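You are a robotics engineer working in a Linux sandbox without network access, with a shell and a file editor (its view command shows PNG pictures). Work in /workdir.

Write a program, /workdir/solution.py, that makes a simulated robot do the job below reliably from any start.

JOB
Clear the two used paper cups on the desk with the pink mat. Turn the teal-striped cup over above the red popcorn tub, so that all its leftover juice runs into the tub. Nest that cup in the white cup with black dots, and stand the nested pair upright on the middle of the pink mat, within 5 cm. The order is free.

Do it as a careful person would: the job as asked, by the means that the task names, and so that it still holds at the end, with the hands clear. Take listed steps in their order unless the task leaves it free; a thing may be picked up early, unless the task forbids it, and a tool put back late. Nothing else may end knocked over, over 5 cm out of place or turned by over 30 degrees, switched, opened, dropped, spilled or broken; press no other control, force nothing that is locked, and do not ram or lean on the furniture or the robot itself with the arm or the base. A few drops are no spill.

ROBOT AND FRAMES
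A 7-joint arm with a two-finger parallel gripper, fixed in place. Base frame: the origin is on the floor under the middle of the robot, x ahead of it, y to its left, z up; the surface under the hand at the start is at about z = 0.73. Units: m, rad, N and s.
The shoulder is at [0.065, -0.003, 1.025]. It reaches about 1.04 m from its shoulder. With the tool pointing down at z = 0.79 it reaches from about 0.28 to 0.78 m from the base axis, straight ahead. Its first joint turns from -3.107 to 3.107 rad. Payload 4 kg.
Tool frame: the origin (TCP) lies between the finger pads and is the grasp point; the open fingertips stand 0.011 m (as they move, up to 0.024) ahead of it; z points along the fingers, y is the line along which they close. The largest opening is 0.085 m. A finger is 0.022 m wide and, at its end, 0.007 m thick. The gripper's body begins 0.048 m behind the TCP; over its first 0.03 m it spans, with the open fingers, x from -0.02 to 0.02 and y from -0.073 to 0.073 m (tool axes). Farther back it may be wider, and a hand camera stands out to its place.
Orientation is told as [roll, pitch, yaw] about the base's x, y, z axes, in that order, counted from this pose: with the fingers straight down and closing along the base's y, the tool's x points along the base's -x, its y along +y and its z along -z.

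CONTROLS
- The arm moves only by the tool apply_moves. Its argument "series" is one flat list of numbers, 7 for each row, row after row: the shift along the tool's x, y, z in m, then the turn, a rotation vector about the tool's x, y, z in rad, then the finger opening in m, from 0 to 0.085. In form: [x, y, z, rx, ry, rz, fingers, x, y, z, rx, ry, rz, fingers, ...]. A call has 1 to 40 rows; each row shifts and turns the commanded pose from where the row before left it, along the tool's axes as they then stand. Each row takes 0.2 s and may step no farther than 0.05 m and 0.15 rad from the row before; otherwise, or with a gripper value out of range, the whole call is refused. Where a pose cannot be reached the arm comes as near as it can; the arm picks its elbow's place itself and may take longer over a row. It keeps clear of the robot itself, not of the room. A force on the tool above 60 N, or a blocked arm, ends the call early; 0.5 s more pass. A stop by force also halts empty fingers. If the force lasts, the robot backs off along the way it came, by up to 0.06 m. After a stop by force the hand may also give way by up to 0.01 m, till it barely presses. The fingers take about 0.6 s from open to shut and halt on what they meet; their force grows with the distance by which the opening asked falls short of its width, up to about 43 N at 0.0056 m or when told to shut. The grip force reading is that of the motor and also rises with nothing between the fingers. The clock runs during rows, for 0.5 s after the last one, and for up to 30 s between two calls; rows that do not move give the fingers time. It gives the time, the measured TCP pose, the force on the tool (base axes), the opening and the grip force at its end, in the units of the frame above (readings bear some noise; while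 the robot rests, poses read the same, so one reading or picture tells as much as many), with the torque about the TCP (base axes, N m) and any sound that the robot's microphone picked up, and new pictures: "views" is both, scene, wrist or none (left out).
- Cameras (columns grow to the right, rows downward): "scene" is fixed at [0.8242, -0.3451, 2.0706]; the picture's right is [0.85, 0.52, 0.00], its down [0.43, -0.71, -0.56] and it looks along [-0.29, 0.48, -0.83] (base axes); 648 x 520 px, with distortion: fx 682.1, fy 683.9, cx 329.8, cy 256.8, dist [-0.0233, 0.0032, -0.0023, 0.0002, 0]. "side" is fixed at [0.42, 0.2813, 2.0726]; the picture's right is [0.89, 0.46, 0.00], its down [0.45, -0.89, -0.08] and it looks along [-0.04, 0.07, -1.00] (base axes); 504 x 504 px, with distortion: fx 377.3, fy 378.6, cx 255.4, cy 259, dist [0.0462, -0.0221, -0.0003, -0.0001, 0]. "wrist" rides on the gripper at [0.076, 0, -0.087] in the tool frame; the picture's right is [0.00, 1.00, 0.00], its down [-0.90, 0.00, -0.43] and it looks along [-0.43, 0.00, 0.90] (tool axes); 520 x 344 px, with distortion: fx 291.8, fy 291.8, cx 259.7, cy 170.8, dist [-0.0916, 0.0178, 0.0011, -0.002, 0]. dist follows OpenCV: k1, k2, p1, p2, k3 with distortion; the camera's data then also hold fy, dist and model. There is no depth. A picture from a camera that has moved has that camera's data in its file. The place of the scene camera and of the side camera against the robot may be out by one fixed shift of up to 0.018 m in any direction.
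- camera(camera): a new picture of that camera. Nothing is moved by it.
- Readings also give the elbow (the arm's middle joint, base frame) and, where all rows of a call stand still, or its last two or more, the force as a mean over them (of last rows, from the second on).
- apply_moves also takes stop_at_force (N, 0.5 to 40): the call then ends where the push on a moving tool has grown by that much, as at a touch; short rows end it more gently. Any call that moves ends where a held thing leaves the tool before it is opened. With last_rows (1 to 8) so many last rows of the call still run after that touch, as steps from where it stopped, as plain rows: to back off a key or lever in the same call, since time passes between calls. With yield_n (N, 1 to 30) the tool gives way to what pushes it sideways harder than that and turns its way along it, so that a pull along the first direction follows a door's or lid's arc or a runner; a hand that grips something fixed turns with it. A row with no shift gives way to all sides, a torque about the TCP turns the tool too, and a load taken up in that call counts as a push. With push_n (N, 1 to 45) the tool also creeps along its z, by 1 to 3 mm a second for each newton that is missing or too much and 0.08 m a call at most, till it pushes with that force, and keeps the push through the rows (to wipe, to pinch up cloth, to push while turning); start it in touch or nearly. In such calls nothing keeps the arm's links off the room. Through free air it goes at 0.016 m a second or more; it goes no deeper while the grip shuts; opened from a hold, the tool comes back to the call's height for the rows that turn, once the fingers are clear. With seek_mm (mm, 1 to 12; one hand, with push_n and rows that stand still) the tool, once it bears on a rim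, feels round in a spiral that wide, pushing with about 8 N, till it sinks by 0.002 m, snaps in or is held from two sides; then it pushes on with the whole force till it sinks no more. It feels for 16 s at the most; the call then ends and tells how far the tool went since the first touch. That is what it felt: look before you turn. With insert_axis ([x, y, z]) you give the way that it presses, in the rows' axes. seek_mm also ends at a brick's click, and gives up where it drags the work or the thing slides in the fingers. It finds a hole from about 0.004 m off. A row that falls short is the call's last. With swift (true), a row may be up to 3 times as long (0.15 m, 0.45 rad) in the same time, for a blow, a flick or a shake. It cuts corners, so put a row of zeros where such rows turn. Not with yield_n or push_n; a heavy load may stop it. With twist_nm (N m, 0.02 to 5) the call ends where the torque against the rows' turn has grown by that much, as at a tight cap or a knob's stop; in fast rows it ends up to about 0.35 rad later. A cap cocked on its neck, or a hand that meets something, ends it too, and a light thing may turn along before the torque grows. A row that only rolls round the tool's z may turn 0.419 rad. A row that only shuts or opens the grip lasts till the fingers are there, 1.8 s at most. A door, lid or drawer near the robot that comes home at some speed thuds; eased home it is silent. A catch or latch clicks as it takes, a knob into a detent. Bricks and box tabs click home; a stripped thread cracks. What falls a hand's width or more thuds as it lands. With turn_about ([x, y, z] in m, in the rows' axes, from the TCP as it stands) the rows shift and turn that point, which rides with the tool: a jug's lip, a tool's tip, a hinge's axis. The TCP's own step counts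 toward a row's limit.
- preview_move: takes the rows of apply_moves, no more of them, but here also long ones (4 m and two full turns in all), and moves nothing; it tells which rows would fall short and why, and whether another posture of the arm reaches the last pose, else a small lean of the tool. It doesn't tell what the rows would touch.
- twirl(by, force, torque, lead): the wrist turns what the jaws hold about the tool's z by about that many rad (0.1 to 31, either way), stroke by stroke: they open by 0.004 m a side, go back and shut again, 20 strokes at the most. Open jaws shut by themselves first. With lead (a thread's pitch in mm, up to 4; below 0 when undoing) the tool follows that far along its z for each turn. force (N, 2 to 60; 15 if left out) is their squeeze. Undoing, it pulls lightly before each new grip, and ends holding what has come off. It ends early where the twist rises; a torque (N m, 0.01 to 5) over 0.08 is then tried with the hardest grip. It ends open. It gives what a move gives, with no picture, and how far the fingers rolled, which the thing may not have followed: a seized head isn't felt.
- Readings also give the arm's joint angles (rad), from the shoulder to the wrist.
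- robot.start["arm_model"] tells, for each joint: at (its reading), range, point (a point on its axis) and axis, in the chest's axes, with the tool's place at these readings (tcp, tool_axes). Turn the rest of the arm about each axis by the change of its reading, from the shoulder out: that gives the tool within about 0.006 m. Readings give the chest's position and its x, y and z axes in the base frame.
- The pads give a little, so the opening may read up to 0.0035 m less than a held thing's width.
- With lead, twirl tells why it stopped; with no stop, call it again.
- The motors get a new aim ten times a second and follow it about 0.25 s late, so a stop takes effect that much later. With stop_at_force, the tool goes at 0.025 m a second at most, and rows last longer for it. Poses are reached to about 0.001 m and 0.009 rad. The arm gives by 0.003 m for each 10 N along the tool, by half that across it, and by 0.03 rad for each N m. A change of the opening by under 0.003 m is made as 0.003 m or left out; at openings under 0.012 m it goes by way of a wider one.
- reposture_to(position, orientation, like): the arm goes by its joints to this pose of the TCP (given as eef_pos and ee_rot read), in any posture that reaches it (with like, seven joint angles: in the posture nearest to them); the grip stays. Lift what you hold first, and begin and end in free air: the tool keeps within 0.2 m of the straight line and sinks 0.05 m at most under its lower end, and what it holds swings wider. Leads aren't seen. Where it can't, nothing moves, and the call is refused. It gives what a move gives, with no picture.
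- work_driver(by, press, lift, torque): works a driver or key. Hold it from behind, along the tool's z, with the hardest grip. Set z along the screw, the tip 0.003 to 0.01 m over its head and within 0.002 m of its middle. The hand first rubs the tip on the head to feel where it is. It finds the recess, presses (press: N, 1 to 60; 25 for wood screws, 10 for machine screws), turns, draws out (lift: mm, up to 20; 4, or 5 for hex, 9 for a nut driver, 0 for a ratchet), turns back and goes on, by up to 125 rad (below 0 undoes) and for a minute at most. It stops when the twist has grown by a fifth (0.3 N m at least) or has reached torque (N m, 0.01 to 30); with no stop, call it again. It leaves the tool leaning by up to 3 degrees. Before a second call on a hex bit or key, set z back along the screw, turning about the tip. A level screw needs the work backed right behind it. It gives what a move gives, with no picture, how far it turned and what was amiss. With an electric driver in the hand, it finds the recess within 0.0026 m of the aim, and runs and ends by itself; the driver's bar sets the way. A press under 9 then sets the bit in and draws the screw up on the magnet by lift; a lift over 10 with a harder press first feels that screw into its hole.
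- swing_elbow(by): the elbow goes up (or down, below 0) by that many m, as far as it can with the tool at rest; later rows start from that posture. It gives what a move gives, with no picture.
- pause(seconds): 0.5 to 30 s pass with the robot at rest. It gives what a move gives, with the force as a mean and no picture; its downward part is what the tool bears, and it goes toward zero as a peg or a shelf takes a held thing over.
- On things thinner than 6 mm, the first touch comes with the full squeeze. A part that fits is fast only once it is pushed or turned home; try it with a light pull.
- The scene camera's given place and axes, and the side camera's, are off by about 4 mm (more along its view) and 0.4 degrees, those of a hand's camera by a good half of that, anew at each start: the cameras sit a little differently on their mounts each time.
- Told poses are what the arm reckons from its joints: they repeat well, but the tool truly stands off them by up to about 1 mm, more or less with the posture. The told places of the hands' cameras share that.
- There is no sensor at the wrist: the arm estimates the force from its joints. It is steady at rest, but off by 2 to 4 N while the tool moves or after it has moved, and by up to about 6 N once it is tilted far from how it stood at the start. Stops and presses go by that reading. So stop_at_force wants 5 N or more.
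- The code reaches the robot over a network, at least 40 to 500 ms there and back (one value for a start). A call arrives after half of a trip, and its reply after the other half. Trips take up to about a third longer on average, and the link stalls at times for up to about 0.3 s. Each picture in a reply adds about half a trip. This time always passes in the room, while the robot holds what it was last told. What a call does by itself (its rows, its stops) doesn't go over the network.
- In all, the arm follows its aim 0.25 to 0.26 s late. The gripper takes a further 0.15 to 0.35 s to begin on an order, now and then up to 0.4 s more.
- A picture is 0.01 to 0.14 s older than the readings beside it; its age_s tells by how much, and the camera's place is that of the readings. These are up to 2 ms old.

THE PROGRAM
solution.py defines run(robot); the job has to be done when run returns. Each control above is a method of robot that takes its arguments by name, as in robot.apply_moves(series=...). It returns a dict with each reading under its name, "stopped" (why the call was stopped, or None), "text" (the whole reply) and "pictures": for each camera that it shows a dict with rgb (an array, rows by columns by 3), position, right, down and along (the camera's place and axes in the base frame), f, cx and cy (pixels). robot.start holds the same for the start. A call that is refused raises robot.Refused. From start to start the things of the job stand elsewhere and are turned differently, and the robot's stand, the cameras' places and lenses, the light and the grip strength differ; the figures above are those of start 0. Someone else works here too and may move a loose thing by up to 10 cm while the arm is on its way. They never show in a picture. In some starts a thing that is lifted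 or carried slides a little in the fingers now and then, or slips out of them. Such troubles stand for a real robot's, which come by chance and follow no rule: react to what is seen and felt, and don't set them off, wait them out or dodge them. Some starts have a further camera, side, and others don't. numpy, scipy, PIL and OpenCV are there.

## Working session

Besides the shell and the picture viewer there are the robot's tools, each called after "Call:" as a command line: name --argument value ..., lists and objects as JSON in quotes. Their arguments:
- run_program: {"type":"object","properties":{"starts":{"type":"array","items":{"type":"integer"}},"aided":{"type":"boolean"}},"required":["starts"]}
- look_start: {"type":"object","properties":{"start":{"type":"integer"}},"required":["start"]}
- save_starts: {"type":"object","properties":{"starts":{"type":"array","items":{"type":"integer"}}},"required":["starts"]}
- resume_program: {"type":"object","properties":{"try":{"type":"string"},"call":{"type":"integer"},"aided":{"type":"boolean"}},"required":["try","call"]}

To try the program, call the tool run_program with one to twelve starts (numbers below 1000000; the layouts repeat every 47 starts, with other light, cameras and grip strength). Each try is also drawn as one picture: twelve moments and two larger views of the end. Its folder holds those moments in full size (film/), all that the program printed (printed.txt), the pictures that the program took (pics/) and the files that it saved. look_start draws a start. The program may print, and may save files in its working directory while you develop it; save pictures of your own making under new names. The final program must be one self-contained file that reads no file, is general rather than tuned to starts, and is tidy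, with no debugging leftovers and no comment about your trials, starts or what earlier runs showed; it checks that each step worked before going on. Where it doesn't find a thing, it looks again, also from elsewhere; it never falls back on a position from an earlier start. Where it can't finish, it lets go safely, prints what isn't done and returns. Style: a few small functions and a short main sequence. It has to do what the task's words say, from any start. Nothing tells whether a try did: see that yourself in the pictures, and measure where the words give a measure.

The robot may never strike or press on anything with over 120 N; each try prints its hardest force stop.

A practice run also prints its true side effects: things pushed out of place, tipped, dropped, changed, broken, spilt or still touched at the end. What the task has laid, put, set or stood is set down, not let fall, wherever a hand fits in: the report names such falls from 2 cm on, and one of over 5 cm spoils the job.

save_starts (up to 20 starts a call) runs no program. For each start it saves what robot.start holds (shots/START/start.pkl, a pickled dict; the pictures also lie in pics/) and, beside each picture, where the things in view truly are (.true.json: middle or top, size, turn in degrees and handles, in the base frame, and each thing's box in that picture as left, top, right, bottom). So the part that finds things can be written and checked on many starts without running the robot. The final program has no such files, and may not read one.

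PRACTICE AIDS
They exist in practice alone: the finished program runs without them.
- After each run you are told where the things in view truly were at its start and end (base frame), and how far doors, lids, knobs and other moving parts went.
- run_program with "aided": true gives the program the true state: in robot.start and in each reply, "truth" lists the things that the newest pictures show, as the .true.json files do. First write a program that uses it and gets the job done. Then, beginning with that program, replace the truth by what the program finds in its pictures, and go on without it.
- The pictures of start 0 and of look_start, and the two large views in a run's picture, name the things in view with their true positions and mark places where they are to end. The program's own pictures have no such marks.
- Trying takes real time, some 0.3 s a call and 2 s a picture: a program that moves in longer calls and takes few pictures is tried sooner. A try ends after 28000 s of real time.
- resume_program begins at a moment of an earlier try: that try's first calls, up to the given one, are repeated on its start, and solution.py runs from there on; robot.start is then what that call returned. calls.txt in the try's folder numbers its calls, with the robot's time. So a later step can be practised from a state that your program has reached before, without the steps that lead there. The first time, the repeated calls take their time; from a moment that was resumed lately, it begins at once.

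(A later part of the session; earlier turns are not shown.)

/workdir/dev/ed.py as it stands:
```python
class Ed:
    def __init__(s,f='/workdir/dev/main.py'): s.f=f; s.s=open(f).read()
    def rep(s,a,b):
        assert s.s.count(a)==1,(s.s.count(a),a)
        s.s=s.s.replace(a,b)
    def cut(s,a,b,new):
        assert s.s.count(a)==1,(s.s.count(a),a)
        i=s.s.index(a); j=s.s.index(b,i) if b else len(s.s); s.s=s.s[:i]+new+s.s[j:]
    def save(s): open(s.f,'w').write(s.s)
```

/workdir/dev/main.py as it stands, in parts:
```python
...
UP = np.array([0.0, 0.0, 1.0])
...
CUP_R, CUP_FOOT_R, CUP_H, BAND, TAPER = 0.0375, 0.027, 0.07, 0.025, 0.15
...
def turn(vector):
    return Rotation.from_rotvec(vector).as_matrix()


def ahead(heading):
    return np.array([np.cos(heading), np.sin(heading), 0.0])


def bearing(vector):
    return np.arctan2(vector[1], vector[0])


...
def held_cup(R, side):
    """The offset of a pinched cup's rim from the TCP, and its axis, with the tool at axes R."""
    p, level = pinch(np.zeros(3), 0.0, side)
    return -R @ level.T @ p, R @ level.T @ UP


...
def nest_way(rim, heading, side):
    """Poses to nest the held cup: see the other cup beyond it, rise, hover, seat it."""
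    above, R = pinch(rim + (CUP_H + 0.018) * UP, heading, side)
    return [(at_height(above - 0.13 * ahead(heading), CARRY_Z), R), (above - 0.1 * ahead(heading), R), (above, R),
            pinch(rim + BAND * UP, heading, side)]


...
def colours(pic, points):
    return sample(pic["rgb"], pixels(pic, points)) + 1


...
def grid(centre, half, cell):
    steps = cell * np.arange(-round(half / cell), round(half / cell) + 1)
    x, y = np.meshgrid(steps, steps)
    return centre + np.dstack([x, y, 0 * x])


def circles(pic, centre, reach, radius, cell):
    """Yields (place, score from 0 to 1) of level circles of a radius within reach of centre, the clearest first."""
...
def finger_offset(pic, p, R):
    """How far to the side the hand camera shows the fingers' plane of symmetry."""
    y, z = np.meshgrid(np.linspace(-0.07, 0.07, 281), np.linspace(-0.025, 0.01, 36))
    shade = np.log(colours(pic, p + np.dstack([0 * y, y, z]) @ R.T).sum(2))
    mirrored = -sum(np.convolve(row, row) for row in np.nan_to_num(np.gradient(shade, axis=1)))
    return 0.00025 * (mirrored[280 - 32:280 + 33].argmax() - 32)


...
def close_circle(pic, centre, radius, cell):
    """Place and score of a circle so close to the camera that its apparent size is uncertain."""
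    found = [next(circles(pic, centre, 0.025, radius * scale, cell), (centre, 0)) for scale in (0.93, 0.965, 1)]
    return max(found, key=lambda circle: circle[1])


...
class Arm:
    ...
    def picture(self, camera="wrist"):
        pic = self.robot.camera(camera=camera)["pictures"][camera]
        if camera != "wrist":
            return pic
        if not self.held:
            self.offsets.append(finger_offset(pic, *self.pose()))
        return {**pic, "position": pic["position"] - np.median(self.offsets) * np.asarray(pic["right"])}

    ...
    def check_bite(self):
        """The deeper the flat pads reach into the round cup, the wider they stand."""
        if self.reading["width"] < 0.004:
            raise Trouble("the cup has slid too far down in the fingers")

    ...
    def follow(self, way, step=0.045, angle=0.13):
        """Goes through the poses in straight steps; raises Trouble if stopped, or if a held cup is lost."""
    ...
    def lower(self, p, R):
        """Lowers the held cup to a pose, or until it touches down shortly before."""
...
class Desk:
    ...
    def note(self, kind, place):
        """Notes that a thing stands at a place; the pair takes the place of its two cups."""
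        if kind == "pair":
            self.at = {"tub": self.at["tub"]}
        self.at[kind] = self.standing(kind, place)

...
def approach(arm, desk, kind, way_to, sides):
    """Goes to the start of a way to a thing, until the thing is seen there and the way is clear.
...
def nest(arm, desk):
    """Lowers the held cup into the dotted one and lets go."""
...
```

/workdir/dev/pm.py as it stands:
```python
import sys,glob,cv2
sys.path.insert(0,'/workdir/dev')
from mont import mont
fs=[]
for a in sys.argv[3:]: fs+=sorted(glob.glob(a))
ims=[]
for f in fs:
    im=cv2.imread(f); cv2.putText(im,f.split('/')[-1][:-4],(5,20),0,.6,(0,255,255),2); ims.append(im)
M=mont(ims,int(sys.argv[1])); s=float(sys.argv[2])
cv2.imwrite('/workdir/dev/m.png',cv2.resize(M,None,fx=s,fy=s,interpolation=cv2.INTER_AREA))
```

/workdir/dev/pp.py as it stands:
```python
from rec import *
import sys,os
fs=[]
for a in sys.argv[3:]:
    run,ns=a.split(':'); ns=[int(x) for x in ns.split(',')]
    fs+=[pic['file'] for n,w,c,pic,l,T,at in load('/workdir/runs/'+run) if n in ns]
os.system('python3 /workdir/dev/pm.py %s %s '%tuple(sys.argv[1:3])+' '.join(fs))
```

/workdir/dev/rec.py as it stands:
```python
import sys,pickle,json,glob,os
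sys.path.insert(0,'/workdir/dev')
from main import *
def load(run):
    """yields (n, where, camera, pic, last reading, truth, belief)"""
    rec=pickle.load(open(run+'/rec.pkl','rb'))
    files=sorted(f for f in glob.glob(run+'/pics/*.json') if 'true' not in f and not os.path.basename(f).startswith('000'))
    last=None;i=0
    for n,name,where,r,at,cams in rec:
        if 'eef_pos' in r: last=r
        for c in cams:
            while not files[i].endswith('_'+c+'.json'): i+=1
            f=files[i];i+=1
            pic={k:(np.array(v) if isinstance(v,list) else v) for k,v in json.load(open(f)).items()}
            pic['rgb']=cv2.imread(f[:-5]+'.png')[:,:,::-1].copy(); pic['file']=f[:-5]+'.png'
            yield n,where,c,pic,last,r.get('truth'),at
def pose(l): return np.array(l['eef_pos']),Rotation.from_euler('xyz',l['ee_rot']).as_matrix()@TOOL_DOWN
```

View /workdir/dev/m.png

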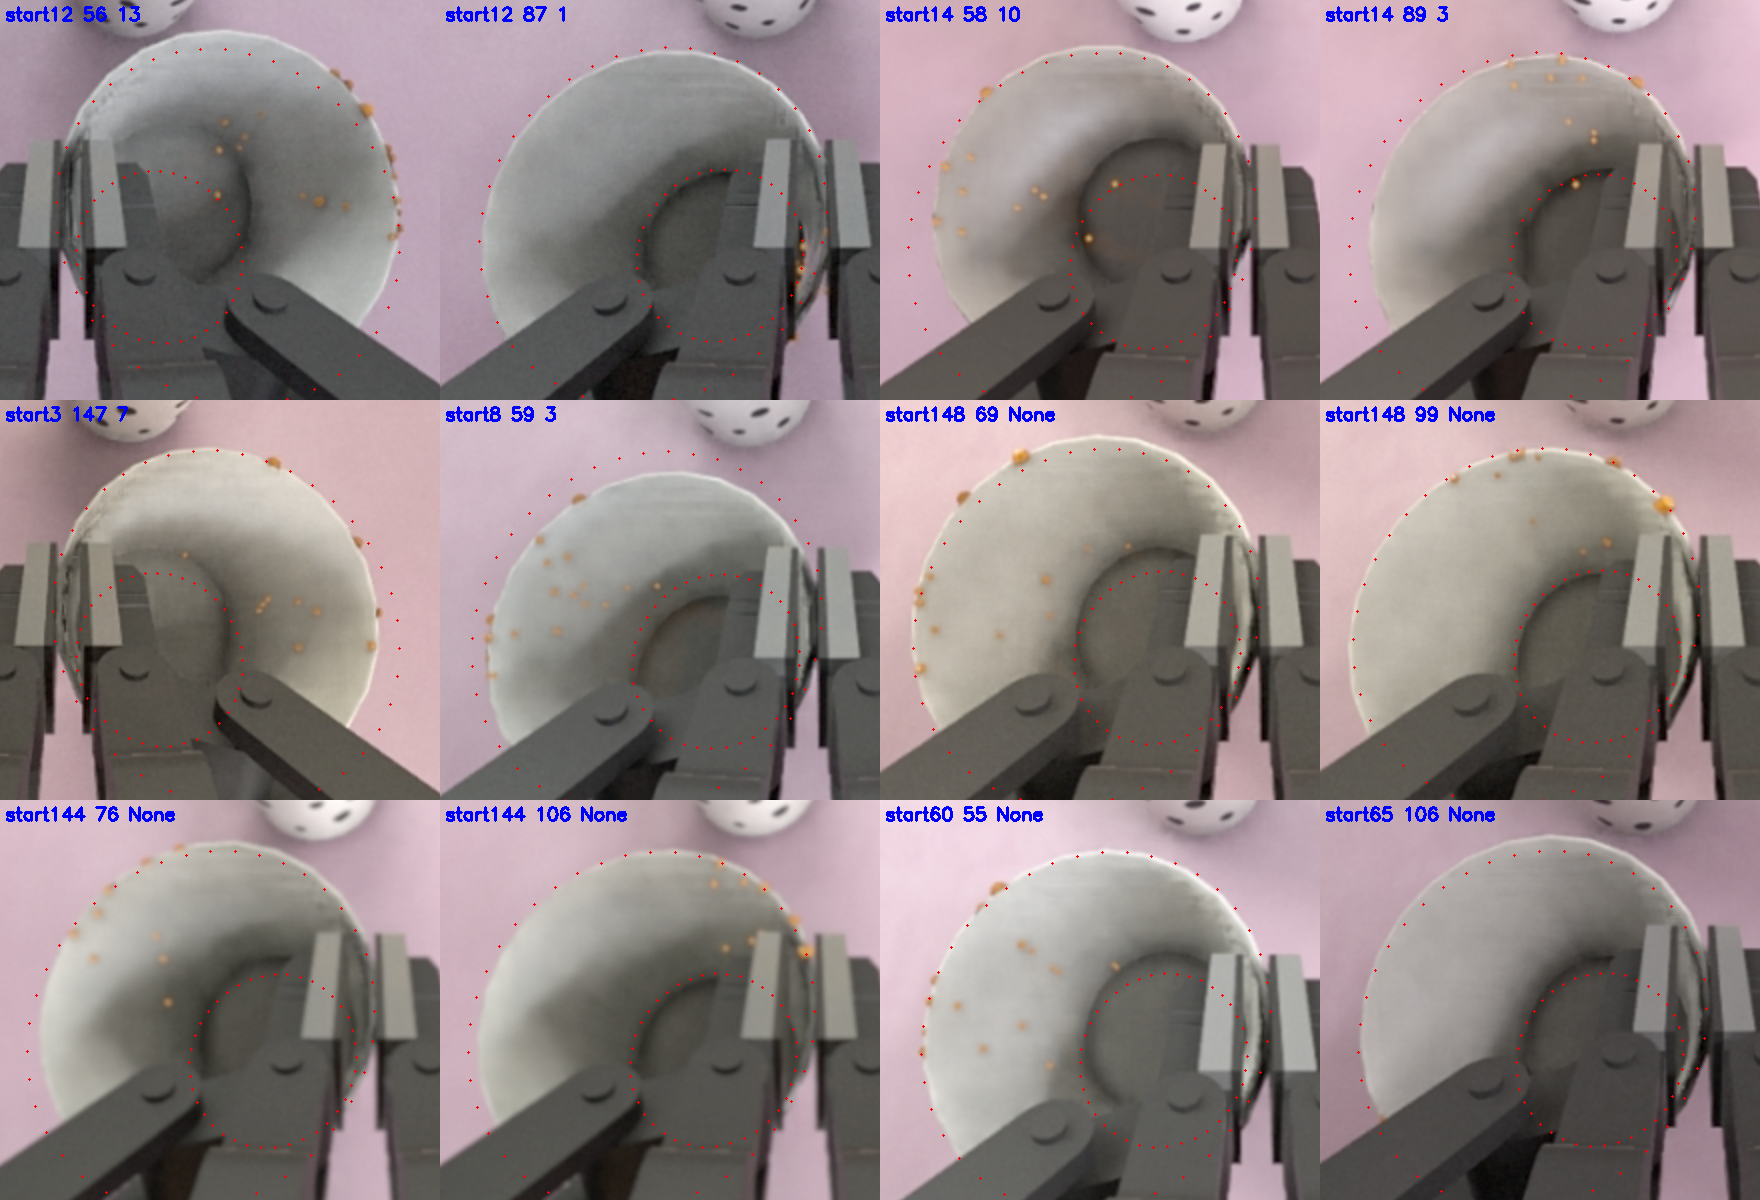

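```bash
cd /workdir/dev; cat > t54.py <<'E'
from rec import *
D=pickle.load(open('nestpics.pkl','rb'))
rows=[]
for name,n,pic,l,side,tilt,off,info in D:
    p,R=pose(l); pic={**pic,'position':pic['position']-finger_offset(pic,p,R)*pic['right']}
    o,up=held_cup(R,side); rim=p+o; h=bearing(R[:,2]); F=np.array([ahead(h),ahead(h+np.pi/2)])
    top,s=close_circle(pic,rim,CUP_R,0.001)
    out=''
    for cell in (0.0015,0.0025):
        foot,sf=next(circles(pic,rim-0.066*UP,0.02,0.026,cell)); out+=' | foot %3.0f %3.0f %.2f'%(*(1000*F@(foot-rim)),sf)
    rows.append((info[1] or 1,'%-13s %3d z %.3f tilt %4s %-16s top %3.0f %3.0f %.2f'%(name,n,info[1] or 0,tilt,off,*(1000*F@(top-rim)),s)+out))
for r in sorted(rows): print(r[1])
E
python3 t54.py
```

```text
037_start151  104 z 0.834 tilt None None             top  -1  -0 0.38 | foot   8   4 0.47 | foot  10   2 0.43
024_start15    51 z 0.834 tilt    2 [ 0. -2. -0.]    top   3  -4 0.39 | foot  17   3 0.43 | foot  17   3 0.43
037_start98    78 z 0.834 tilt None None             top  -1  -1 0.38 | foot  11   5 0.48 | foot   9   5 0.48
037_start206   79 z 0.834 tilt None None             top   1   0 0.43 | foot  13   2 0.42 | foot  15   1 0.41
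024_start14    89 z 0.835 tilt    3 [ 3. -1.  1.]    top   1  -1 0.35 | foot  12   4 0.51 | foot  12   4 0.50
032_start57    49 z 0.835 tilt None None             top  -1   2 0.45 | foot   5   3 0.49 | foot   7   4 0.50
024_start6     56 z 0.835 tilt    0 [-1.  1. -0.]    top  -0   3 0.40 | foot  17  -5 0.34 | foot  18  -6 0.37
032_start47    49 z 0.835 tilt None None             top  -1   1 0.38 | foot   8   4 0.46 | foot  10   2 0.45
032_start56    53 z 0.835 tilt None None             top   0   3 0.41 | foot  10  -4 0.44 | foot  12  -4 0.48
031_start15    96 z 0.835 tilt    1 [-1. -2. -0.]    top   0  -2 0.36 | foot  13   2 0.44 | foot  14   4 0.43
024_start16   107 z 0.836 tilt    1 [1. 1. 0.]       top   0   0 0.38 | foot  11   4 0.44 | foot  12   3 0.43
024_start4     52 z 0.836 tilt    1 [ 1. -0. -0.]    top  -2   3 0.35 | foot   9   9 0.50 | foot   7  11 0.50
031_start6     86 z 0.836 tilt    0 [-1. -1. -1.]    top   2  -5 0.35 | foot  16   3 0.45 | foot  14   2 0.45
024_start11    56 z 0.836 tilt    1 [ 1.  1. -1.]    top  -0   2 0.41 | foot   7   1 0.36 | foot  12  -4 0.41
032_start61    50 z 0.836 tilt None None             top  -1  -1 0.39 | foot  13   2 0.51 | foot  14   4 0.47
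031_start2     96 z 0.836 tilt    1 [0. 1. 0.]       top  -3   1 0.38 | foot  10   5 0.45 | foot   9   6 0.52
037_start59    53 z 0.836 tilt None None             top  -2   2 0.40 | foot   3  -1 0.43 | foot   6  -5 0.49
031_start7     51 z 0.836 tilt    0 [-1. -0. -1.]    top   1  -1 0.31 | foot  15   2 0.43 | foot  14   4 0.43
032_start52    50 z 0.836 tilt None None             top   1   1 0.39 | foot   7   5 0.45 | foot   9   6 0.48
037_start150  124 z 0.836 tilt None None             top   0   1 0.43 | foot  11   5 0.50 | foot   9   5 0.50
037_start63    50 z 0.836 tilt None None             top  -0   2 0.34 | foot   8   4 0.47 | foot   9   5 0.45
032_start55    52 z 0.836 tilt None None             top  -2  -0 0.42 | foot   9   4 0.52 | foot   6   3 0.52
037_start97   145 z 0.836 tilt None None             top  -1  -3 0.38 | foot  13   3 0.54 | foot  12   4 0.54
023_start10   119 z 0.836 tilt    2 [ 1. -1.  0.]    top   0  -1 0.33 | foot   9  -1 0.40 | foot  15   4 0.40
037_start148   99 z 0.836 tilt None None             top   2   4 0.40 | foot   5   0 0.44 | foot  12   4 0.46
023_start9     79 z 0.836 tilt    1 [-0. -1.  0.]    top   0  -3 0.36 | foot  12   4 0.47 | foot  12   4 0.48
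024_start2     54 z 0.836 tilt    2 [1. 2. 1.]       top  -2  -2 0.40 | foot   8   5 0.52 | foot   9   6 0.55
037_start144  106 z 0.836 tilt None None             top   2  -1 0.37 | foot  16   5 0.43 | foot  14   6 0.49
026_start10   125 z 0.837 tilt    2 [1. 0. 0.]       top   2   0 0.32 | foot   8   0 0.41 | foot  15   4 0.39
028_start5     63 z 0.837 tilt    2 [ 0. -1.  0.]    top   1  -2 0.37 | foot  12   2 0.45 | foot  12   2 0.41
024_start7     51 z 0.837 tilt    2 [ 1. -1. -0.]    top   4  -0 0.42 | foot  11  -2 0.41 | foot  18   2 0.39
023_start13    51 z 0.837 tilt    2 [ 2. -1. -0.]    top   1   0 0.40 | foot  12   3 0.47 | foot  12   3 0.45
023_start0     51 z 0.837 tilt    1 [ 1. -1. -1.]    top   0  -1 0.36 | foot   9   1 0.40 | foot  12   5 0.37
023_start1     96 z 0.837 tilt    1 [ 0. -2.  1.]    top  -3   0 0.32 | foot   9   4 0.49 | foot  10   4 0.48
024_start19    64 z 0.837 tilt    2 [ 1. -0. -0.]    top  -3   1 0.41 | foot   8   3 0.43 | foot  14  13 0.51
024_start18    56 z 0.838 tilt    1 [-0. -1. -1.]    top   0   3 0.42 | foot  17  -3 0.42 | foot  19  -4 0.46
032_start66    72 z 0.838 tilt None None             top   1  -2 0.42 | foot   1  -1 0.43 | foot  14   5 0.44
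037_start200   97 z 0.838 tilt None None             top   1  -1 0.45 | foot  12   4 0.48 | foot   9   5 0.51
024_start17    77 z 0.839 tilt    1 [-1. -1. -3.]    top  -1   2 0.36 | foot  18  -6 0.38 | foot  16  -7 0.46
032_start65   136 z 0.839 tilt None None             top   1   0 0.37 | foot  13   2 0.43 | foot  15   1 0.42
023_start3     73 z 0.840 tilt    2 [ 0.  1. -4.]    top  -2  -2 0.36 | foot  12   3 0.48 | foot  12   4 0.49
032_start48    81 z 0.840 tilt None None             top   3  -1 0.33 | foot  15   2 0.50 | foot  15   4 0.48
032_start60    83 z 0.840 tilt None None             top  -4   1 0.39 | foot   2   4 0.50 | foot   4   4 0.50
023_start5     56 z 0.841 tilt    3 [ 3.  3. -4.]    top   2   1 0.34 | foot  14   1 0.46 | foot  17  10 0.47
027_start3    199 z 0.841 tilt    3 [ 2.  1. -6.]    top  -1  -3 0.36 | foot  13   3 0.52 | foot  13   2 0.54
029_start9     64 z 0.841 tilt    3 [ 0.  3. -5.]    top   0   0 0.44 | foot  11   1 0.44 | foot  11   2 0.42
037_start50    73 z 0.841 tilt None None             top  -0   2 0.41 | foot  14  11 0.57 | foot  15  11 0.61
037_start104   96 z 0.842 tilt None None             top  -2   3 0.37 | foot   4   3 0.53 | foot   5   1 0.54
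023_start8     59 z 0.842 tilt    3 [-2.  3. -7.]    top  -3  -0 0.36 | foot   8   3 0.47 | foot   8   4 0.47
030_start13    62 z 0.842 tilt    3 [ 2.  1. -2.]    top   3   2 0.47 | foot  12  -0 0.45 | foot  15   1 0.42
024_start12    87 z 0.844 tilt    1 [ 1. -0.  1.]    top  -2  -2 0.46 | foot   9   4 0.51 | foot   9   5 0.52
025_start3    147 z 0.846 tilt    7 [ 6. -1. -1.]    top   4   3 0.38 | foot  19  -3 0.52 | foot  16  -2 0.55
027_start3    165 z 0.850 tilt    4 [ 2.  0. -0.]    top   0  -3 0.40 | foot  13   3 0.56 | foot  12   4 0.55
032_start60    55 z 0.856 tilt None None             top   2   1 0.41 | foot  13  -2 0.62 | foot  14  -4 0.57
037_start97   115 z 0.857 tilt None None             top   6   1 0.42 | foot  14  -3 0.51 | foot  19  -4 0.50
037_start144   76 z 0.858 tilt None None             top   4  -0 0.37 | foot  16   5 0.52 | foot  14   6 0.55
037_start200   54 z 0.859 tilt None None             top   6   1 0.42 | foot  18  -2 0.54 | foot  17  -4 0.53
026_start10    93 z 0.860 tilt    4 [ 3.  2. -4.]    top   3  -0 0.33 | foot  13   2 0.45 | foot  15   1 0.45
032_start65   106 z 0.863 tilt None None             top   4   1 0.44 | foot  13   2 0.50 | foot  15   4 0.47
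027_start3    134 z 0.873 tilt    1 [0. 0. 1.]       top  -0  -2 0.37 | foot  13   3 0.50 | foot  12   4 0.52
037_start148   69 z 0.875 tilt None None             top   3   3 0.41 | foot  14  -1 0.57 | foot  12   3 0.50
024_start14    58 z 0.875 tilt   10 [ 9.  4. -3.]    top   5  -1 0.37 | foot  15   2 0.60 | foot  16   3 0.53
027_start3    104 z 0.875 tilt    3 [1. 0. 2.]       top  -1  -1 0.35 | foot  13   4 0.49 | foot  12   4 0.49
024_start12    56 z 0.878 tilt   13 [11. -2. -0.]    top   5   0 0.41 | foot  19  -0 0.45 | foot  19   1 0.44
023_start1     69 z 0.000 tilt    5 [ -4.   1. -13.] top  -8  -3 0.31 | foot  10  -1 0.45 | foot  12  -1 0.44
024_start16    80 z 0.000 tilt    2 [ 0.  0. -8.]    top  -6  -2 0.35 | foot  12   3 0.44 | foot  13   0 0.42
037_start104   65 z 0.000 tilt None None             top  -7  -3 0.29 | foot  13  -9 0.50 | foot  13 -10 0.50
```

```bash
cd /workdir/dev; cat > t55.py <<'E'
from rec import *
D=pickle.load(open('nestpics.pkl','rb'))
def foot_offset(pic,rim,heading,side,d=0.003,a=(-0.1,1.2),mode=0,R_=0.026):
    shifts=grid(np.zeros(3),0.016,0.001).reshape(-1,1,3)
    rays=np.array([ahead(heading-side*(np.pi/2-x)) for x in np.linspace(*a,24)])
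    pic={**pic,'rgb':cv2.GaussianBlur(pic['rgb'],(0,0),1.2)}
    inner,crease,outer=(np.log(colours(pic,rim-0.066*UP+shifts+(R_+k*d)*rays).sum(2)) for k in (-1,0,1))
    v=np.minimum(inner,outer)-crease if mode==0 else inner+outer-2*crease
    sc=np.mean(v.clip(-.05,.05 if mode==0 else .15),1)
    return shifts[sc.argmax(),0],sc.max()
rows=[]
for name,n,pic,l,side,tilt,off,info in D:
    p,R=pose(l); pic={**pic,'position':pic['position']-finger_offset(pic,p,R)*pic['right']}
    o,up=held_cup(R,side); rim=p+o; h=bearing(R[:,2]); F=np.array([ahead(h),ahead(h+np.pi/2)])
    out=''
    for kw in (dict(),dict(mode=1),dict(d=0.004,mode=1)):
        f,sf=foot_offset(pic,rim,h,side,**kw); out+=' | %3.0f %3.0f %.3f'%(*(1000*F@f),sf)
    rows.append((info[1] or 1,'%-13s %3d s%2d z %.3f tilt %4s %-16s'%(name,n,side,info[1] or 0,tilt,off)+out))
for r in sorted(rows): print(r[1])
E
python3 t55.py
```

```text
037_start151  104 s-1 z 0.834 tilt None None             |  -2  -3 0.050 |  -4  -2 0.150 |  -4  -2 0.150
024_start15    51 s-1 z 0.834 tilt    2 [ 0. -2. -0.]    |   2  -5 0.046 |   1  -6 0.150 |   2  -5 0.150
037_start98    78 s-1 z 0.834 tilt None None             |  -2  -3 0.050 |  -3  -2 0.150 |  -3  -2 0.150
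037_start206   79 s-1 z 0.834 tilt None None             |   1  -3 0.049 |   2  -3 0.148 |   2  -3 0.150
024_start14    89 s-1 z 0.835 tilt    3 [ 3. -1.  1.]    |   2  -4 0.050 |   2  -3 0.150 |   1  -2 0.150
032_start57    49 s-1 z 0.835 tilt None None             |  -3  -1 0.050 |  -4   0 0.150 |  -5  -0 0.150
024_start6     56 s 1 z 0.835 tilt    0 [-1.  1. -0.]    |   1   4 0.047 |   2   4 0.150 |   2   4 0.150
032_start47    49 s-1 z 0.835 tilt None None             |  -1  -2 0.050 |  -3  -2 0.150 |  -3  -2 0.150
032_start56    53 s 1 z 0.835 tilt None None             |   1   4 0.050 |   2   5 0.150 |   0   3 0.150
031_start15    96 s-1 z 0.835 tilt    1 [-1. -2. -0.]    |   1  -4 0.046 |   2  -5 0.150 |   1  -5 0.150
024_start16   107 s-1 z 0.836 tilt    1 [1. 1. 0.]       |  -2  -0 0.050 |  -2  -0 0.150 |  -2  -0 0.150
024_start4     52 s-1 z 0.836 tilt    1 [ 1. -0. -0.]    |  -4   1 0.050 |  -4   2 0.150 |  -5   2 0.150
031_start6     86 s-1 z 0.836 tilt    0 [-1. -1. -1.]    |   1  -5 0.042 |   1  -5 0.150 |  -0  -5 0.150
024_start11    56 s 1 z 0.836 tilt    1 [ 1.  1. -1.]    |  -1   3 0.050 |  -1   3 0.150 |  -2   4 0.150
032_start61    50 s-1 z 0.836 tilt None None             |  -0  -4 0.048 |  -0  -4 0.150 |  -1  -5 0.150
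031_start2     96 s-1 z 0.836 tilt    1 [0. 1. 0.]       |  -1  -3 0.050 |  -2  -2 0.150 |  -4  -1 0.150
037_start59    53 s 1 z 0.836 tilt None None             |   0   3 0.050 |   0   4 0.150 |  -3   1 0.150
031_start7     51 s-1 z 0.836 tilt    0 [-1. -0. -1.]    |   1  -4 0.046 |   1  -6 0.150 |   2  -5 0.150
032_start52    50 s-1 z 0.836 tilt None None             |  -4  -0 0.050 |  -5   1 0.150 |  -5   1 0.150
037_start150  124 s-1 z 0.836 tilt None None             |   1  -2 0.049 |  -2  -0 0.150 |  -2  -0 0.150
037_start63    50 s-1 z 0.836 tilt None None             |  -3   0 0.050 |  -3   0 0.150 |  -4   0 0.150
032_start55    52 s-1 z 0.836 tilt None None             |  -2  -4 0.050 |  -3  -2 0.150 |  -4  -2 0.150
037_start97   145 s-1 z 0.836 tilt None None             |  -0  -5 0.050 |  -1  -6 0.150 |  -2  -6 0.150
023_start10   119 s-1 z 0.836 tilt    2 [ 1. -1.  0.]    |  -0  -4 0.050 |  -0  -4 0.150 |  -0  -3 0.150
037_start148   99 s-1 z 0.836 tilt None None             |  -2  -1 0.050 |  -3  -1 0.150 |  -3  -0 0.150
023_start9     79 s-1 z 0.836 tilt    1 [-0. -1.  0.]    |  -1  -3 0.049 |  -0  -1 0.150 |  -2  -3 0.150
024_start2     54 s-1 z 0.836 tilt    2 [1. 2. 1.]       |  -1  -2 0.050 |  -2  -1 0.150 |  -3  -0 0.150
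037_start144  106 s-1 z 0.836 tilt None None             |  -1  -3 0.050 |  -1  -2 0.150 |  -2  -4 0.150
026_start10   125 s-1 z 0.837 tilt    2 [1. 0. 0.]       |  -0  -2 0.047 |   1  -3 0.143 |   1  -4 0.148
028_start5     63 s-1 z 0.837 tilt    2 [ 0. -1.  0.]    |   2  -4 0.050 |   2  -4 0.150 |   1  -5 0.150
024_start7     51 s-1 z 0.837 tilt    2 [ 1. -1. -0.]    |   3  -3 0.050 |   2  -4 0.150 |   2  -4 0.150
023_start13    51 s-1 z 0.837 tilt    2 [ 2. -1. -0.]    |   1  -3 0.050 |  -0  -2 0.150 |  -0  -2 0.150
023_start0     51 s-1 z 0.837 tilt    1 [ 1. -1. -1.]    |  -1  -3 0.050 |  -2  -3 0.150 |  -2  -3 0.150
023_start1     96 s-1 z 0.837 tilt    1 [ 0. -2.  1.]    |  -1  -1 0.050 |  -1   0 0.150 |  -2  -2 0.150
024_start19    64 s-1 z 0.837 tilt    2 [ 1. -0. -0.]    |  -0  -2 0.050 |  -3  -1 0.150 |  -4  -0 0.150
024_start18    56 s 1 z 0.838 tilt    1 [-0. -1. -1.]    |   2   4 0.050 |   2   5 0.150 |   1   5 0.150
032_start66    72 s-1 z 0.838 tilt None None             |   0  -3 0.047 |  -0  -2 0.150 |  -0  -2 0.150
037_start200   97 s-1 z 0.838 tilt None None             |   2  -3 0.050 |   2  -2 0.150 |  -0  -1 0.150
024_start17    77 s 1 z 0.839 tilt    1 [-1. -1. -3.]    |  -2   2 0.050 |  -3   2 0.150 |  -4   2 0.150
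032_start65   136 s-1 z 0.839 tilt None None             |   2  -3 0.048 |   2  -3 0.147 |   2  -4 0.150
023_start3     73 s-1 z 0.840 tilt    2 [ 0.  1. -4.]    |  -0  -5 0.050 |  -1  -4 0.150 |  -1  -5 0.150
032_start48    81 s-1 z 0.840 tilt None None             |   5  -1 0.050 |   5  -0 0.150 |   4  -3 0.150
032_start60    83 s-1 z 0.840 tilt None None             |  -5  -2 0.050 |  -6  -1 0.150 |  -7  -2 0.150
023_start5     56 s-1 z 0.841 tilt    3 [ 3.  3. -4.]    |   3   0 0.050 |   3   1 0.150 |   3   2 0.150
027_start3    199 s-1 z 0.841 tilt    3 [ 2.  1. -6.]    |   1  -3 0.050 |   1  -2 0.150 |   0  -3 0.150
029_start9     64 s-1 z 0.841 tilt    3 [ 0.  3. -5.]    |  -2   1 0.043 |  -1   0 0.139 |  -0  -1 0.142
037_start50    73 s-1 z 0.841 tilt None None             |   2  -0 0.050 |   0   0 0.150 |  -1   1 0.150
037_start104   96 s-1 z 0.842 tilt None None             |  -3  -2 0.050 |  -4  -1 0.150 |  -5  -0 0.150
023_start8     59 s-1 z 0.842 tilt    3 [-2.  3. -7.]    |  -6  -3 0.045 |  -5  -3 0.150 |  -5  -3 0.150
030_start13    62 s-1 z 0.842 tilt    3 [ 2.  1. -2.]    |   1   0 0.050 |   1   0 0.150 |   1   0 0.150
024_start12    87 s-1 z 0.844 tilt    1 [ 1. -0.  1.]    |  -2  -2 0.050 |  -3  -1 0.150 |  -3  -1 0.150
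025_start3    147 s 1 z 0.846 tilt    7 [ 6. -1. -1.]    |  10   4 0.041 |  10   4 0.142 |   9   3 0.149
027_start3    165 s-1 z 0.850 tilt    4 [ 2.  0. -0.]    |   4  -3 0.050 |   3  -2 0.150 |   2  -2 0.150
032_start60    55 s-1 z 0.856 tilt None None             |   7  -1 0.050 |   5   0 0.150 |   4  -0 0.150
037_start97   115 s 1 z 0.857 tilt None None             |  15   2 0.038 |  14   2 0.149 |  13   1 0.150
037_start144   76 s-1 z 0.858 tilt None None             |   7  -3 0.050 |   6  -2 0.150 |   5  -2 0.150
037_start200   54 s 1 z 0.859 tilt None None             |  14   0 0.050 |  14  -1 0.150 |  13   2 0.150
026_start10    93 s-1 z 0.860 tilt    4 [ 3.  2. -4.]    |   4  -2 0.050 |   2  -1 0.150 |   2  -1 0.150
032_start65   106 s-1 z 0.863 tilt None None             |   5  -2 0.050 |   3  -1 0.150 |   3  -0 0.150
027_start3    134 s-1 z 0.873 tilt    1 [0. 0. 1.]       |   0  -3 0.050 |  -1  -3 0.150 |  -1  -5 0.150
037_start148   69 s-1 z 0.875 tilt None None             |   7  -0 0.050 |   6   0 0.150 |   5   1 0.150
024_start14    58 s-1 z 0.875 tilt   10 [ 9.  4. -3.]    |  13  -2 0.050 |  11  -1 0.150 |  10  -1 0.150
027_start3    104 s-1 z 0.875 tilt    3 [1. 0. 2.]       |   2  -2 0.050 |  -0  -2 0.150 |  -0  -2 0.150
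024_start12    56 s 1 z 0.878 tilt   13 [11. -2. -0.]    |  13  -3 -0.000 |  15  -4 0.090 |  15  -4 0.110
023_start1     69 s-1 z 0.000 tilt    5 [ -4.   1. -13.] | -10  -9 0.029 |  -9  -9 0.126 |  -9 -10 0.139
024_start16    80 s-1 z 0.000 tilt    2 [ 0.  0. -8.]    |  -5  -6 0.049 |  -6  -5 0.150 |  -7  -6 0.150
037_start104   65 s-1 z 0.000 tilt None None             |  -1 -15 0.050 |  -3 -14 0.150 |  -3 -13 0.150
```

```bash
cd /workdir/dev; cat > t56.py <<'E'
from rec import *
D=pickle.load(open('nestpics.pkl','rb'))
def held_tilt(pic,p,R,side,rad=0.028,d=0.003):
    heading = bearing(R[:, 2])
    shifts = grid(np.zeros(3), 0.02, 0.001).reshape(-1, 1, 3)
    rays = np.array([ahead(heading - side * angle) for angle in np.linspace(0.4, 1.7, 24)])
    bottom = p + held_cup(R, side)[0] - 0.066 * UP + shifts
    inner, crease, outer = (np.log(colours(pic, bottom + r * rays).sum(2)) for r in (rad-d, rad, rad+d))
    sc=(inner + outer - 2 * crease).clip(-0.3, 0.3).mean(1)
    return shifts[sc.argmax(),0],sc.max()
rows=[];E={}
for name,n,pic,l,side,tilt,off,info in D:
    p,R=pose(l); pic={**pic,'position':pic['position']-finger_offset(pic,p,R)*pic['right']}
    h=bearing(R[:,2]); F=np.array([ahead(h),ahead(h+np.pi/2)])
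    out=''
    for rad in (0.026,0.027,0.028):
        f,sf=held_tilt(pic,p,R,side,rad); out+=' | %3.0f %3.0f %.2f'%(*(1000*F@f*[1,side]),sf)
        if off is not None and off[2]>-8: E.setdefault(rad,[]).append((1000*F[0]@f-(off[0]+0.55*tilt*np.sign(off[0])*(tilt>3 or abs(off[0])>1)),sf))
    rows.append((info[1] or 1,'%-13s %3d s%2d z %.3f tilt %4s %-16s'%(name,n,side,info[1] or 0,tilt,off)+out))
for r in sorted(rows)[-42:]: print(r[1])
for k,v in E.items(): print(k,np.mean(v,0).round(2),np.std(v,0).round(2),np.abs(v).max(0).round(1))
E
python3 t56.py
```

```text
023_start9     79 s-1 z 0.836 tilt    1 [-0. -1.  0.]    |   0   2 0.30 |  -0   4 0.29 |  -0   5 0.29
024_start2     54 s-1 z 0.836 tilt    2 [1. 2. 1.]       |  -1   2 0.30 |  -2   3 0.30 |  -2   4 0.30
037_start144  106 s-1 z 0.836 tilt None None             |  -0   3 0.30 |  -1   4 0.30 |  -2   6 0.29
026_start10   125 s-1 z 0.837 tilt    2 [1. 0. 0.]       |   1   3 0.26 |  -0   3 0.26 |  -1   4 0.26
028_start5     63 s-1 z 0.837 tilt    2 [ 0. -1.  0.]    |   2   4 0.30 |   3   6 0.30 |   2   6 0.29
024_start7     51 s-1 z 0.837 tilt    2 [ 1. -1. -0.]    |   3   3 0.30 |   2   6 0.30 |   3   7 0.30
023_start13    51 s-1 z 0.837 tilt    2 [ 2. -1. -0.]    |   0   2 0.30 |  -0   4 0.30 |   0   5 0.30
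023_start0     51 s-1 z 0.837 tilt    1 [ 1. -1. -1.]    |  -1   3 0.30 |  -1   4 0.30 |  -1   5 0.30
023_start1     96 s-1 z 0.837 tilt    1 [ 0. -2.  1.]    |  -0   1 0.30 |  -0   2 0.30 |  -0   3 0.30
024_start19    64 s-1 z 0.837 tilt    2 [ 1. -0. -0.]    |  -2   2 0.30 |  -2   3 0.30 |  -2   4 0.30
024_start18    56 s 1 z 0.838 tilt    1 [-0. -1. -1.]    |   3   5 0.30 |   3   6 0.30 |   3   8 0.30
032_start66    72 s-1 z 0.838 tilt None None             |   0   3 0.30 |  -1   3 0.29 |  -0   5 0.26
037_start200   97 s-1 z 0.838 tilt None None             |   3   3 0.30 |   2   4 0.30 |   3   5 0.30
024_start17    77 s 1 z 0.839 tilt    1 [-1. -1. -3.]    |  -1   2 0.30 |  -2   4 0.30 |  -3   4 0.30
032_start65   136 s-1 z 0.839 tilt None None             |   1   2 0.28 |   1   5 0.27 |   0   6 0.26
023_start3     73 s-1 z 0.840 tilt    2 [ 0.  1. -4.]    |  -1   4 0.30 |  -0   5 0.30 |  -1   7 0.29
032_start48    81 s-1 z 0.840 tilt None None             |   6   1 0.30 |   6   2 0.30 |   6   4 0.29
032_start60    83 s-1 z 0.840 tilt None None             |  -5   2 0.30 |  -5   3 0.30 |  -6   4 0.30
023_start5     56 s-1 z 0.841 tilt    3 [ 3.  3. -4.]    |   4  -0 0.30 |   4   1 0.30 |   4   2 0.30
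027_start3    199 s-1 z 0.841 tilt    3 [ 2.  1. -6.]    |   1   3 0.30 |   1   4 0.30 |   2   6 0.30
029_start9     64 s-1 z 0.841 tilt    3 [ 0.  3. -5.]    |  -1  -0 0.27 |  -2   0 0.26 |  -4   1 0.26
037_start50    73 s-1 z 0.841 tilt None None             |   1   1 0.30 |   0   1 0.30 |   0   2 0.30
037_start104   96 s-1 z 0.842 tilt None None             |  -4   1 0.30 |  -3   3 0.30 |  -4   3 0.30
023_start8     59 s-1 z 0.842 tilt    3 [-2.  3. -7.]    |  -5   3 0.27 |  -6   4 0.26 |  -7   5 0.25
030_start13    62 s-1 z 0.842 tilt    3 [ 2.  1. -2.]    |   2  -0 0.30 |   2   1 0.30 |   2   3 0.29
024_start12    87 s-1 z 0.844 tilt    1 [ 1. -0.  1.]    |  -2   1 0.30 |  -3   2 0.30 |  -2   4 0.30
025_start3    147 s 1 z 0.846 tilt    7 [ 6. -1. -1.]    |  11   4 0.27 |  11   5 0.27 |  10   6 0.26
027_start3    165 s-1 z 0.850 tilt    4 [ 2.  0. -0.]    |   3   2 0.30 |   3   3 0.30 |   3   4 0.30
032_start60    55 s-1 z 0.856 tilt None None             |   6   1 0.30 |   6   2 0.30 |   5   3 0.30
037_start97   115 s 1 z 0.857 tilt None None             |  15   2 0.28 |  15   3 0.27 |  15   4 0.25
037_start144   76 s-1 z 0.858 tilt None None             |   7   3 0.30 |   6   4 0.30 |   6   5 0.30
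037_start200   54 s 1 z 0.859 tilt None None             |  14  -1 0.29 |  13   1 0.29 |  12   2 0.29
026_start10    93 s-1 z 0.860 tilt    4 [ 3.  2. -4.]    |   3   1 0.30 |   3   2 0.30 |   2   4 0.30
032_start65   106 s-1 z 0.863 tilt None None             |   5   2 0.30 |   4   3 0.30 |   3   3 0.30
027_start3    134 s-1 z 0.873 tilt    1 [0. 0. 1.]       |   0   3 0.30 |  -0   5 0.29 |  -1   7 0.28
037_start148   69 s-1 z 0.875 tilt None None             |   7  -1 0.30 |   6   1 0.30 |   6   2 0.30
024_start14    58 s-1 z 0.875 tilt   10 [ 9.  4. -3.]    |  12   1 0.30 |  13   3 0.30 |  12   4 0.30
027_start3    104 s-1 z 0.875 tilt    3 [1. 0. 2.]       |   1   2 0.30 |   1   3 0.30 |   0   4 0.30
024_start12    56 s 1 z 0.878 tilt   13 [11. -2. -0.]    |  20  -3 0.29 |  19  -3 0.29 |  19  -1 0.28
023_start1     69 s-1 z 0.000 tilt    5 [ -4.   1. -13.] | -10   9 0.23 | -10  10 0.23 | -11  11 0.22
024_start16    80 s-1 z 0.000 tilt    2 [ 0.  0. -8.]    |  -5   5 0.29 |  -6   6 0.29 |  -8   7 0.29
037_start104   65 s-1 z 0.000 tilt None None             |  -2  14 0.30 |  -2  15 0.30 |  -2  16 0.30
0.026 [-0.42  0.29] [1.95 0.01] [4.  0.3]
0.027 [-0.71  0.29] [1.9  0.01] [4.1 0.3]
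0.028 [-1.18  0.29] [1.78 0.02] [4.4 0.3]
```

```bash
cd /workdir/dev; python3 - <<'E'
from ed import Ed
e=Ed()
e.rep('''def close_circle(pic''','''def held_tilt(pic, p, R, side):
    """The angle by which the held, empty cup has swung forward in the pinch, from the dark crease round its bottom."""
    heading, bottom = bearing(R[:, 2]), held_cup(R, side)[0] - (CUP_H - 0.004) * UP
    shifts = grid(np.zeros(3), 0.02, 0.001).reshape(-1, 1, 3)
    rays = np.array([ahead(heading - side * angle) for angle in np.linspace(0.4, 1.7, 24)])
    inner, crease, outer = (np.log(colours(pic, p + bottom + shifts + r * rays).sum(2)) for r in (0.023, 0.026, 0.029))
    shift = shifts[np.nansum((inner + outer - 2 * crease).clip(-0.3, 0.3), 1).argmax(), 0]
    return shift @ ahead(heading) / -bottom[2]


def close_circle(pic''')
e.cut('def nest(arm, desk):','    desk.note("pair", desk.at["dotted"])','''def nest(arm, desk):
    """Straightens the held cup above the dotted one, lowers it in and lets go."""
    heading, side = approach(arm, desk, "dotted", nest_way, [arm.side])
    arm.check_bite()
    _, rise, (above, R), (seat, _) = nest_way(desk.at["dotted"], heading, side)
    arm.follow([rise, (above, R)], step=0.035)
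    R = turn(held_tilt(arm.picture(), *arm.pose(), side) * ahead(heading + np.pi / 2)) @ R
    arm.follow([(above, R)], angle=0.08)
    arm.lower(seat, R)
''')
e.save()
E
cd ..; sed -n 8,24p runs/037_start151/trace.txt | cut -d'|' -f1; sed -n 60,95p runs/037_start200/trace.txt | cut -d'|' -f1;  grep -n "grasp/picture" runs/037_start150/trace.txt
```

```text
8 centre_dotted/approach/look/picture wrist
9 centre_dotted/approach/look/picture scene
10 centre_dotted/approach/travel/swing 0 t24.9 [0.608, 0.402, 0.96] w85.3 f0.2 Fz-1 
11 centre_dotted/approach/travel/swing 0 t28.6 [0.674, 0.307, 0.96] w85.3 f0.1 Fz2 
12 centre_dotted/approach/travel/follow/send 1 t29.6 [0.674, 0.308, 0.96] w85.3 f0.2 Fz2 
13 centre_dotted/approach/look/picture wrist
14 centre_dotted/approach/look/picture scene
15 centre_dotted/pick/grasp/follow/send 5 t34.2 [0.669, 0.396, 0.846] w36.4 f0.1 Fz0 
16 centre_dotted/pick/grasp/picture wrist
17 centre_dotted/pick/grasp/follow/send 5 t36.6 [0.663, 0.458, 0.805] w36.4 f0.1 Fz1 
18 centre_dotted/pick/grasp/fingers 4 t38.8 [0.663, 0.457, 0.805] w0.0 f22.2 Fz0 
19 centre_dotted/pick/grasp/fingers 1 t39.7 [0.663, 0.457, 0.805] w0.0 f21.9 Fz0 
20 make_safe/let_go/fingers 4 t41.7 [0.663, 0.457, 0.805] w36.0 f0.1 Fz0 
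21 make_safe/let_go/fingers 1 t42.6 [0.663, 0.457, 0.805] w36.0 f0.0 Fz0 
22 make_safe/let_go/follow/send 3 t44.0 [0.662, 0.458, 0.846] w36.0 f0.1 Fz-2 
23 make_safe/rise/follow/send 3 t45.3 [0.661, 0.458, 0.96] w36.0 f0.0 Fz-0 
24 centre_dotted/approach/travel/swing 0 t47.5 [0.662, 0.302, 0.96] w36.0 f0.1 Fz-2 
60 make_safe/set_down/carry/follow/send 15 t147.9 [0.329, 0.49, 0.851] w6.4 f32.9 Fz-1 
61 make_safe/set_down/lower/send 11 t150.9 [0.329, 0.491, 0.812] w6.4 f33.4 Fz2 
62 make_safe/set_down/let_go/fingers 4 t153.0 [0.328, 0.491, 0.81] w36.0 f0.0 Fz-1 
63 make_safe/set_down/let_go/fingers 1 t154.0 [0.328, 0.491, 0.81] w36.0 f0.1 Fz-1 
64 make_safe/set_down/let_go/follow/send 3 t155.4 [0.328, 0.49, 0.85] w36.0 f0.2 Fz-1 
65 make_safe/rise/follow/send 3 t156.9 [0.329, 0.49, 0.96] w36.0 f0.1 Fz-3 
66 nest_teal/approach/travel/swing 0 t163.0 [0.319, 0.549, 0.96] w36.0 f0.1 Fz-3 
67 nest_teal/approach/travel/swing 0 t167.9 [0.356, 0.524, 0.96] w36.0 f0.1 Fz-4 
68 nest_teal/approach/travel/follow/send 1 t168.9 [0.356, 0.524, 0.96] w36.0 f0.1 Fz-4 
69 nest_teal/approach/look/picture wrist
70 nest_teal/approach/look/picture scene
71 nest_teal/approach/travel/swing 0 t174.3 [0.495, 0.388, 0.96] w36.0 f0.0 Fz-2 
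72 nest_teal/approach/travel/follow/send 1 t176.1 [0.495, 0.388, 0.96] w36.0 f0.0 Fz-3 
73 nest_teal/approach/look/picture wrist
74 nest_teal/approach/look/picture scene
75 nest_teal/pick/grasp/follow/send 5 t181.6 [0.441, 0.469, 0.849] w36.0 f0.0 Fz-5 
76 nest_teal/pick/grasp/picture wrist
77 make_safe/rise/follow/send 3 t183.5 [0.442, 0.47, 0.96] w36.0 f0.1 Fz-4 
78 nest_teal/approach/travel/swing 0 t185.2 [0.355, 0.526, 0.96] w36.0 f0.2 Fz-3 
79 nest_teal/approach/travel/follow/send 1 t186.2 [0.356, 0.526, 0.96] w36.0 f0.1 Fz-4 
80 nest_teal/approach/look/picture wrist
81 nest_teal/approach/look/picture scene
82 nest_teal/approach/travel/swing 0 t192.0 [0.287, 0.449, 0.961] w36.0 f0.1 Fz-2 
83 nest_teal/approach/travel/follow/send 1 t193.0 [0.287, 0.449, 0.959] w36.0 f0.1 Fz-3 
84 nest_teal/approach/look/picture wrist
85 nest_teal/approach/look/picture scene
86 nest_teal/approach/travel/swing 0 t198.7 [0.477, 0.484, 0.96] w36.0 f0.1 Fz-4 
87 nest_teal/approach/travel/follow/send 1 t199.7 [0.476, 0.484, 0.96] w36.0 f0.1 Fz-5 
88 nest_teal/approach/look/picture wrist
89 nest_teal/approach/look/picture scene
90 nest_teal/pick/grasp/follow/send 5 t204.9 [0.424, 0.538, 0.85] w36.0 f0.1 Fz-3 
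91 nest_teal/pick/grasp/picture wrist
92 nest_teal/pick/grasp/follow/send 5 t207.4 [0.384, 0.583, 0.808] w36.0 f0.1 Fz-3 
93 nest_teal/pick/grasp/fingers 4 t209.7 [0.384, 0.583, 0.808] w7.6 f33.7 Fz-4 
94 nest_teal/pick/grasp/fingers 1 t210.7 [0.384, 0.583, 0.808] w7.6 f33.3 Fz-4 
95 nest_teal/pick/follow/send 2 t211.9 [0.384, 0.583, 0.824] w7.6 f33.5 Fz-5 
11:11 centre_dotted/pick/grasp/picture wrist
29:29 centre_dotted/pick/grasp/picture wrist
47:47 centre_dotted/pick/grasp/picture wrist
58:58 centre_dotted/pick/grasp/picture wrist
87:87 empty_teal/pick/grasp/picture wrist
118:118 nest_teal/pick/grasp/picture wrist
```

```bash
cd /workdir/dev; python3 pp.py 3 1 037_start151:13,16,26 037_start200:73,76,84 037_start150:44,47,55; sed -n 24,30p ../runs/037_start151/trace.txt | cut -c1-90;  sed -n 40,58p ../runs/037_start150/trace.txt | cut -c1-120
```

```text
24 centre_dotted/approach/travel/swing 0 t47.5 [0.662, 0.302, 0.96] w36.0 f0.1 Fz-2 |q[0.1
25 centre_dotted/approach/travel/follow/send 1 t48.5 [0.662, 0.303, 0.96] w36.0 f0.1 Fz-1 
26 centre_dotted/approach/look/picture wrist
27 centre_dotted/approach/look/picture scene
28 centre_dotted/approach/travel/swing 0 t57.4 [0.543, 0.438, 0.96] w36.0 f0.1 Fz1 |q[0.7,
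29 centre_dotted/approach/travel/swing 0 t60.5 [0.524, 0.428, 0.96] w36.0 f0.0 Fz1 |q[0.7,
30 centre_dotted/approach/travel/follow/send 1 t61.4 [0.524, 0.428, 0.96] w36.0 f0.1 Fz1 |
40 make_safe/rise/follow/send 2 t58.6 [0.402, 0.563, 0.96] w36.1 f0.1 Fz-1 |q[0.9, 0.5, -0.1, 1.9, -0.1, -0.1, 0.2] el[0
41 survey/search/views/picture scene
42 centre_dotted/approach/travel/swing 0 t62.2 [0.402, 0.396, 0.96] w36.1 f0.0 Fz-1 |q[0.9, 0.3, -0.0, 2.3, -0.2, -0.3, 
43 centre_dotted/approach/travel/follow/send 1 t63.0 [0.403, 0.396, 0.959] w36.1 f0.0 Fz-1 |q[0.9, 0.3, -0.0, 2.3, -0.2,
44 centre_dotted/approach/look/picture wrist
45 centre_dotted/approach/look/picture scene
46 centre_dotted/pick/grasp/follow/send 5 t67.1 [0.466, 0.456, 0.849] w36.1 f0.0 Fz-2 |q[0.8, 0.7, -0.1, 2.1, -0.1, -0.5
47 centre_dotted/pick/grasp/picture wrist
48 make_safe/rise/follow/send 3 t68.5 [0.465, 0.456, 0.96] w36.1 f0.1 Fz-2 |q[0.9, 0.4, 0.0, 2.0, -0.2, -0.2, 0.0] el[0.
49 centre_dotted/approach/travel/swing 0 t70.2 [0.4, 0.395, 0.96] w36.1 f0.0 Fz-2 |q[0.9, 0.3, -0.0, 2.3, -0.2, -0.3, 0.
50 centre_dotted/approach/travel/follow/send 1 t71.0 [0.4, 0.395, 0.96] w36.1 f0.1 Fz-2 |q[0.9, 0.3, 0.0, 2.3, -0.2, -0.
51 centre_dotted/approach/look/picture wrist
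52 centre_dotted/approach/look/picture scene
53 centre_dotted/approach/travel/swing 0 t75.8 [0.336, 0.456, 0.96] w36.1 f0.1 Fz-1 |q[1.0, 0.3, -0.0, 2.3, 0.2, -0.3, -
54 centre_dotted/approach/travel/follow/send 1 t76.6 [0.335, 0.456, 0.96] w36.1 f0.1 Fz-0 |q[1.0, 0.3, -0.0, 2.3, 0.2, -
55 centre_dotted/approach/look/picture wrist
56 centre_dotted/approach/look/picture scene
57 centre_dotted/pick/grasp/follow/send 5 t81.6 [0.372, 0.538, 0.848] w36.1 f0.0 Fz-0 |q[1.1, 0.7, 0.0, 2.1, 0.1, -0.5, 
58 centre_dotted/pick/grasp/picture wrist
```

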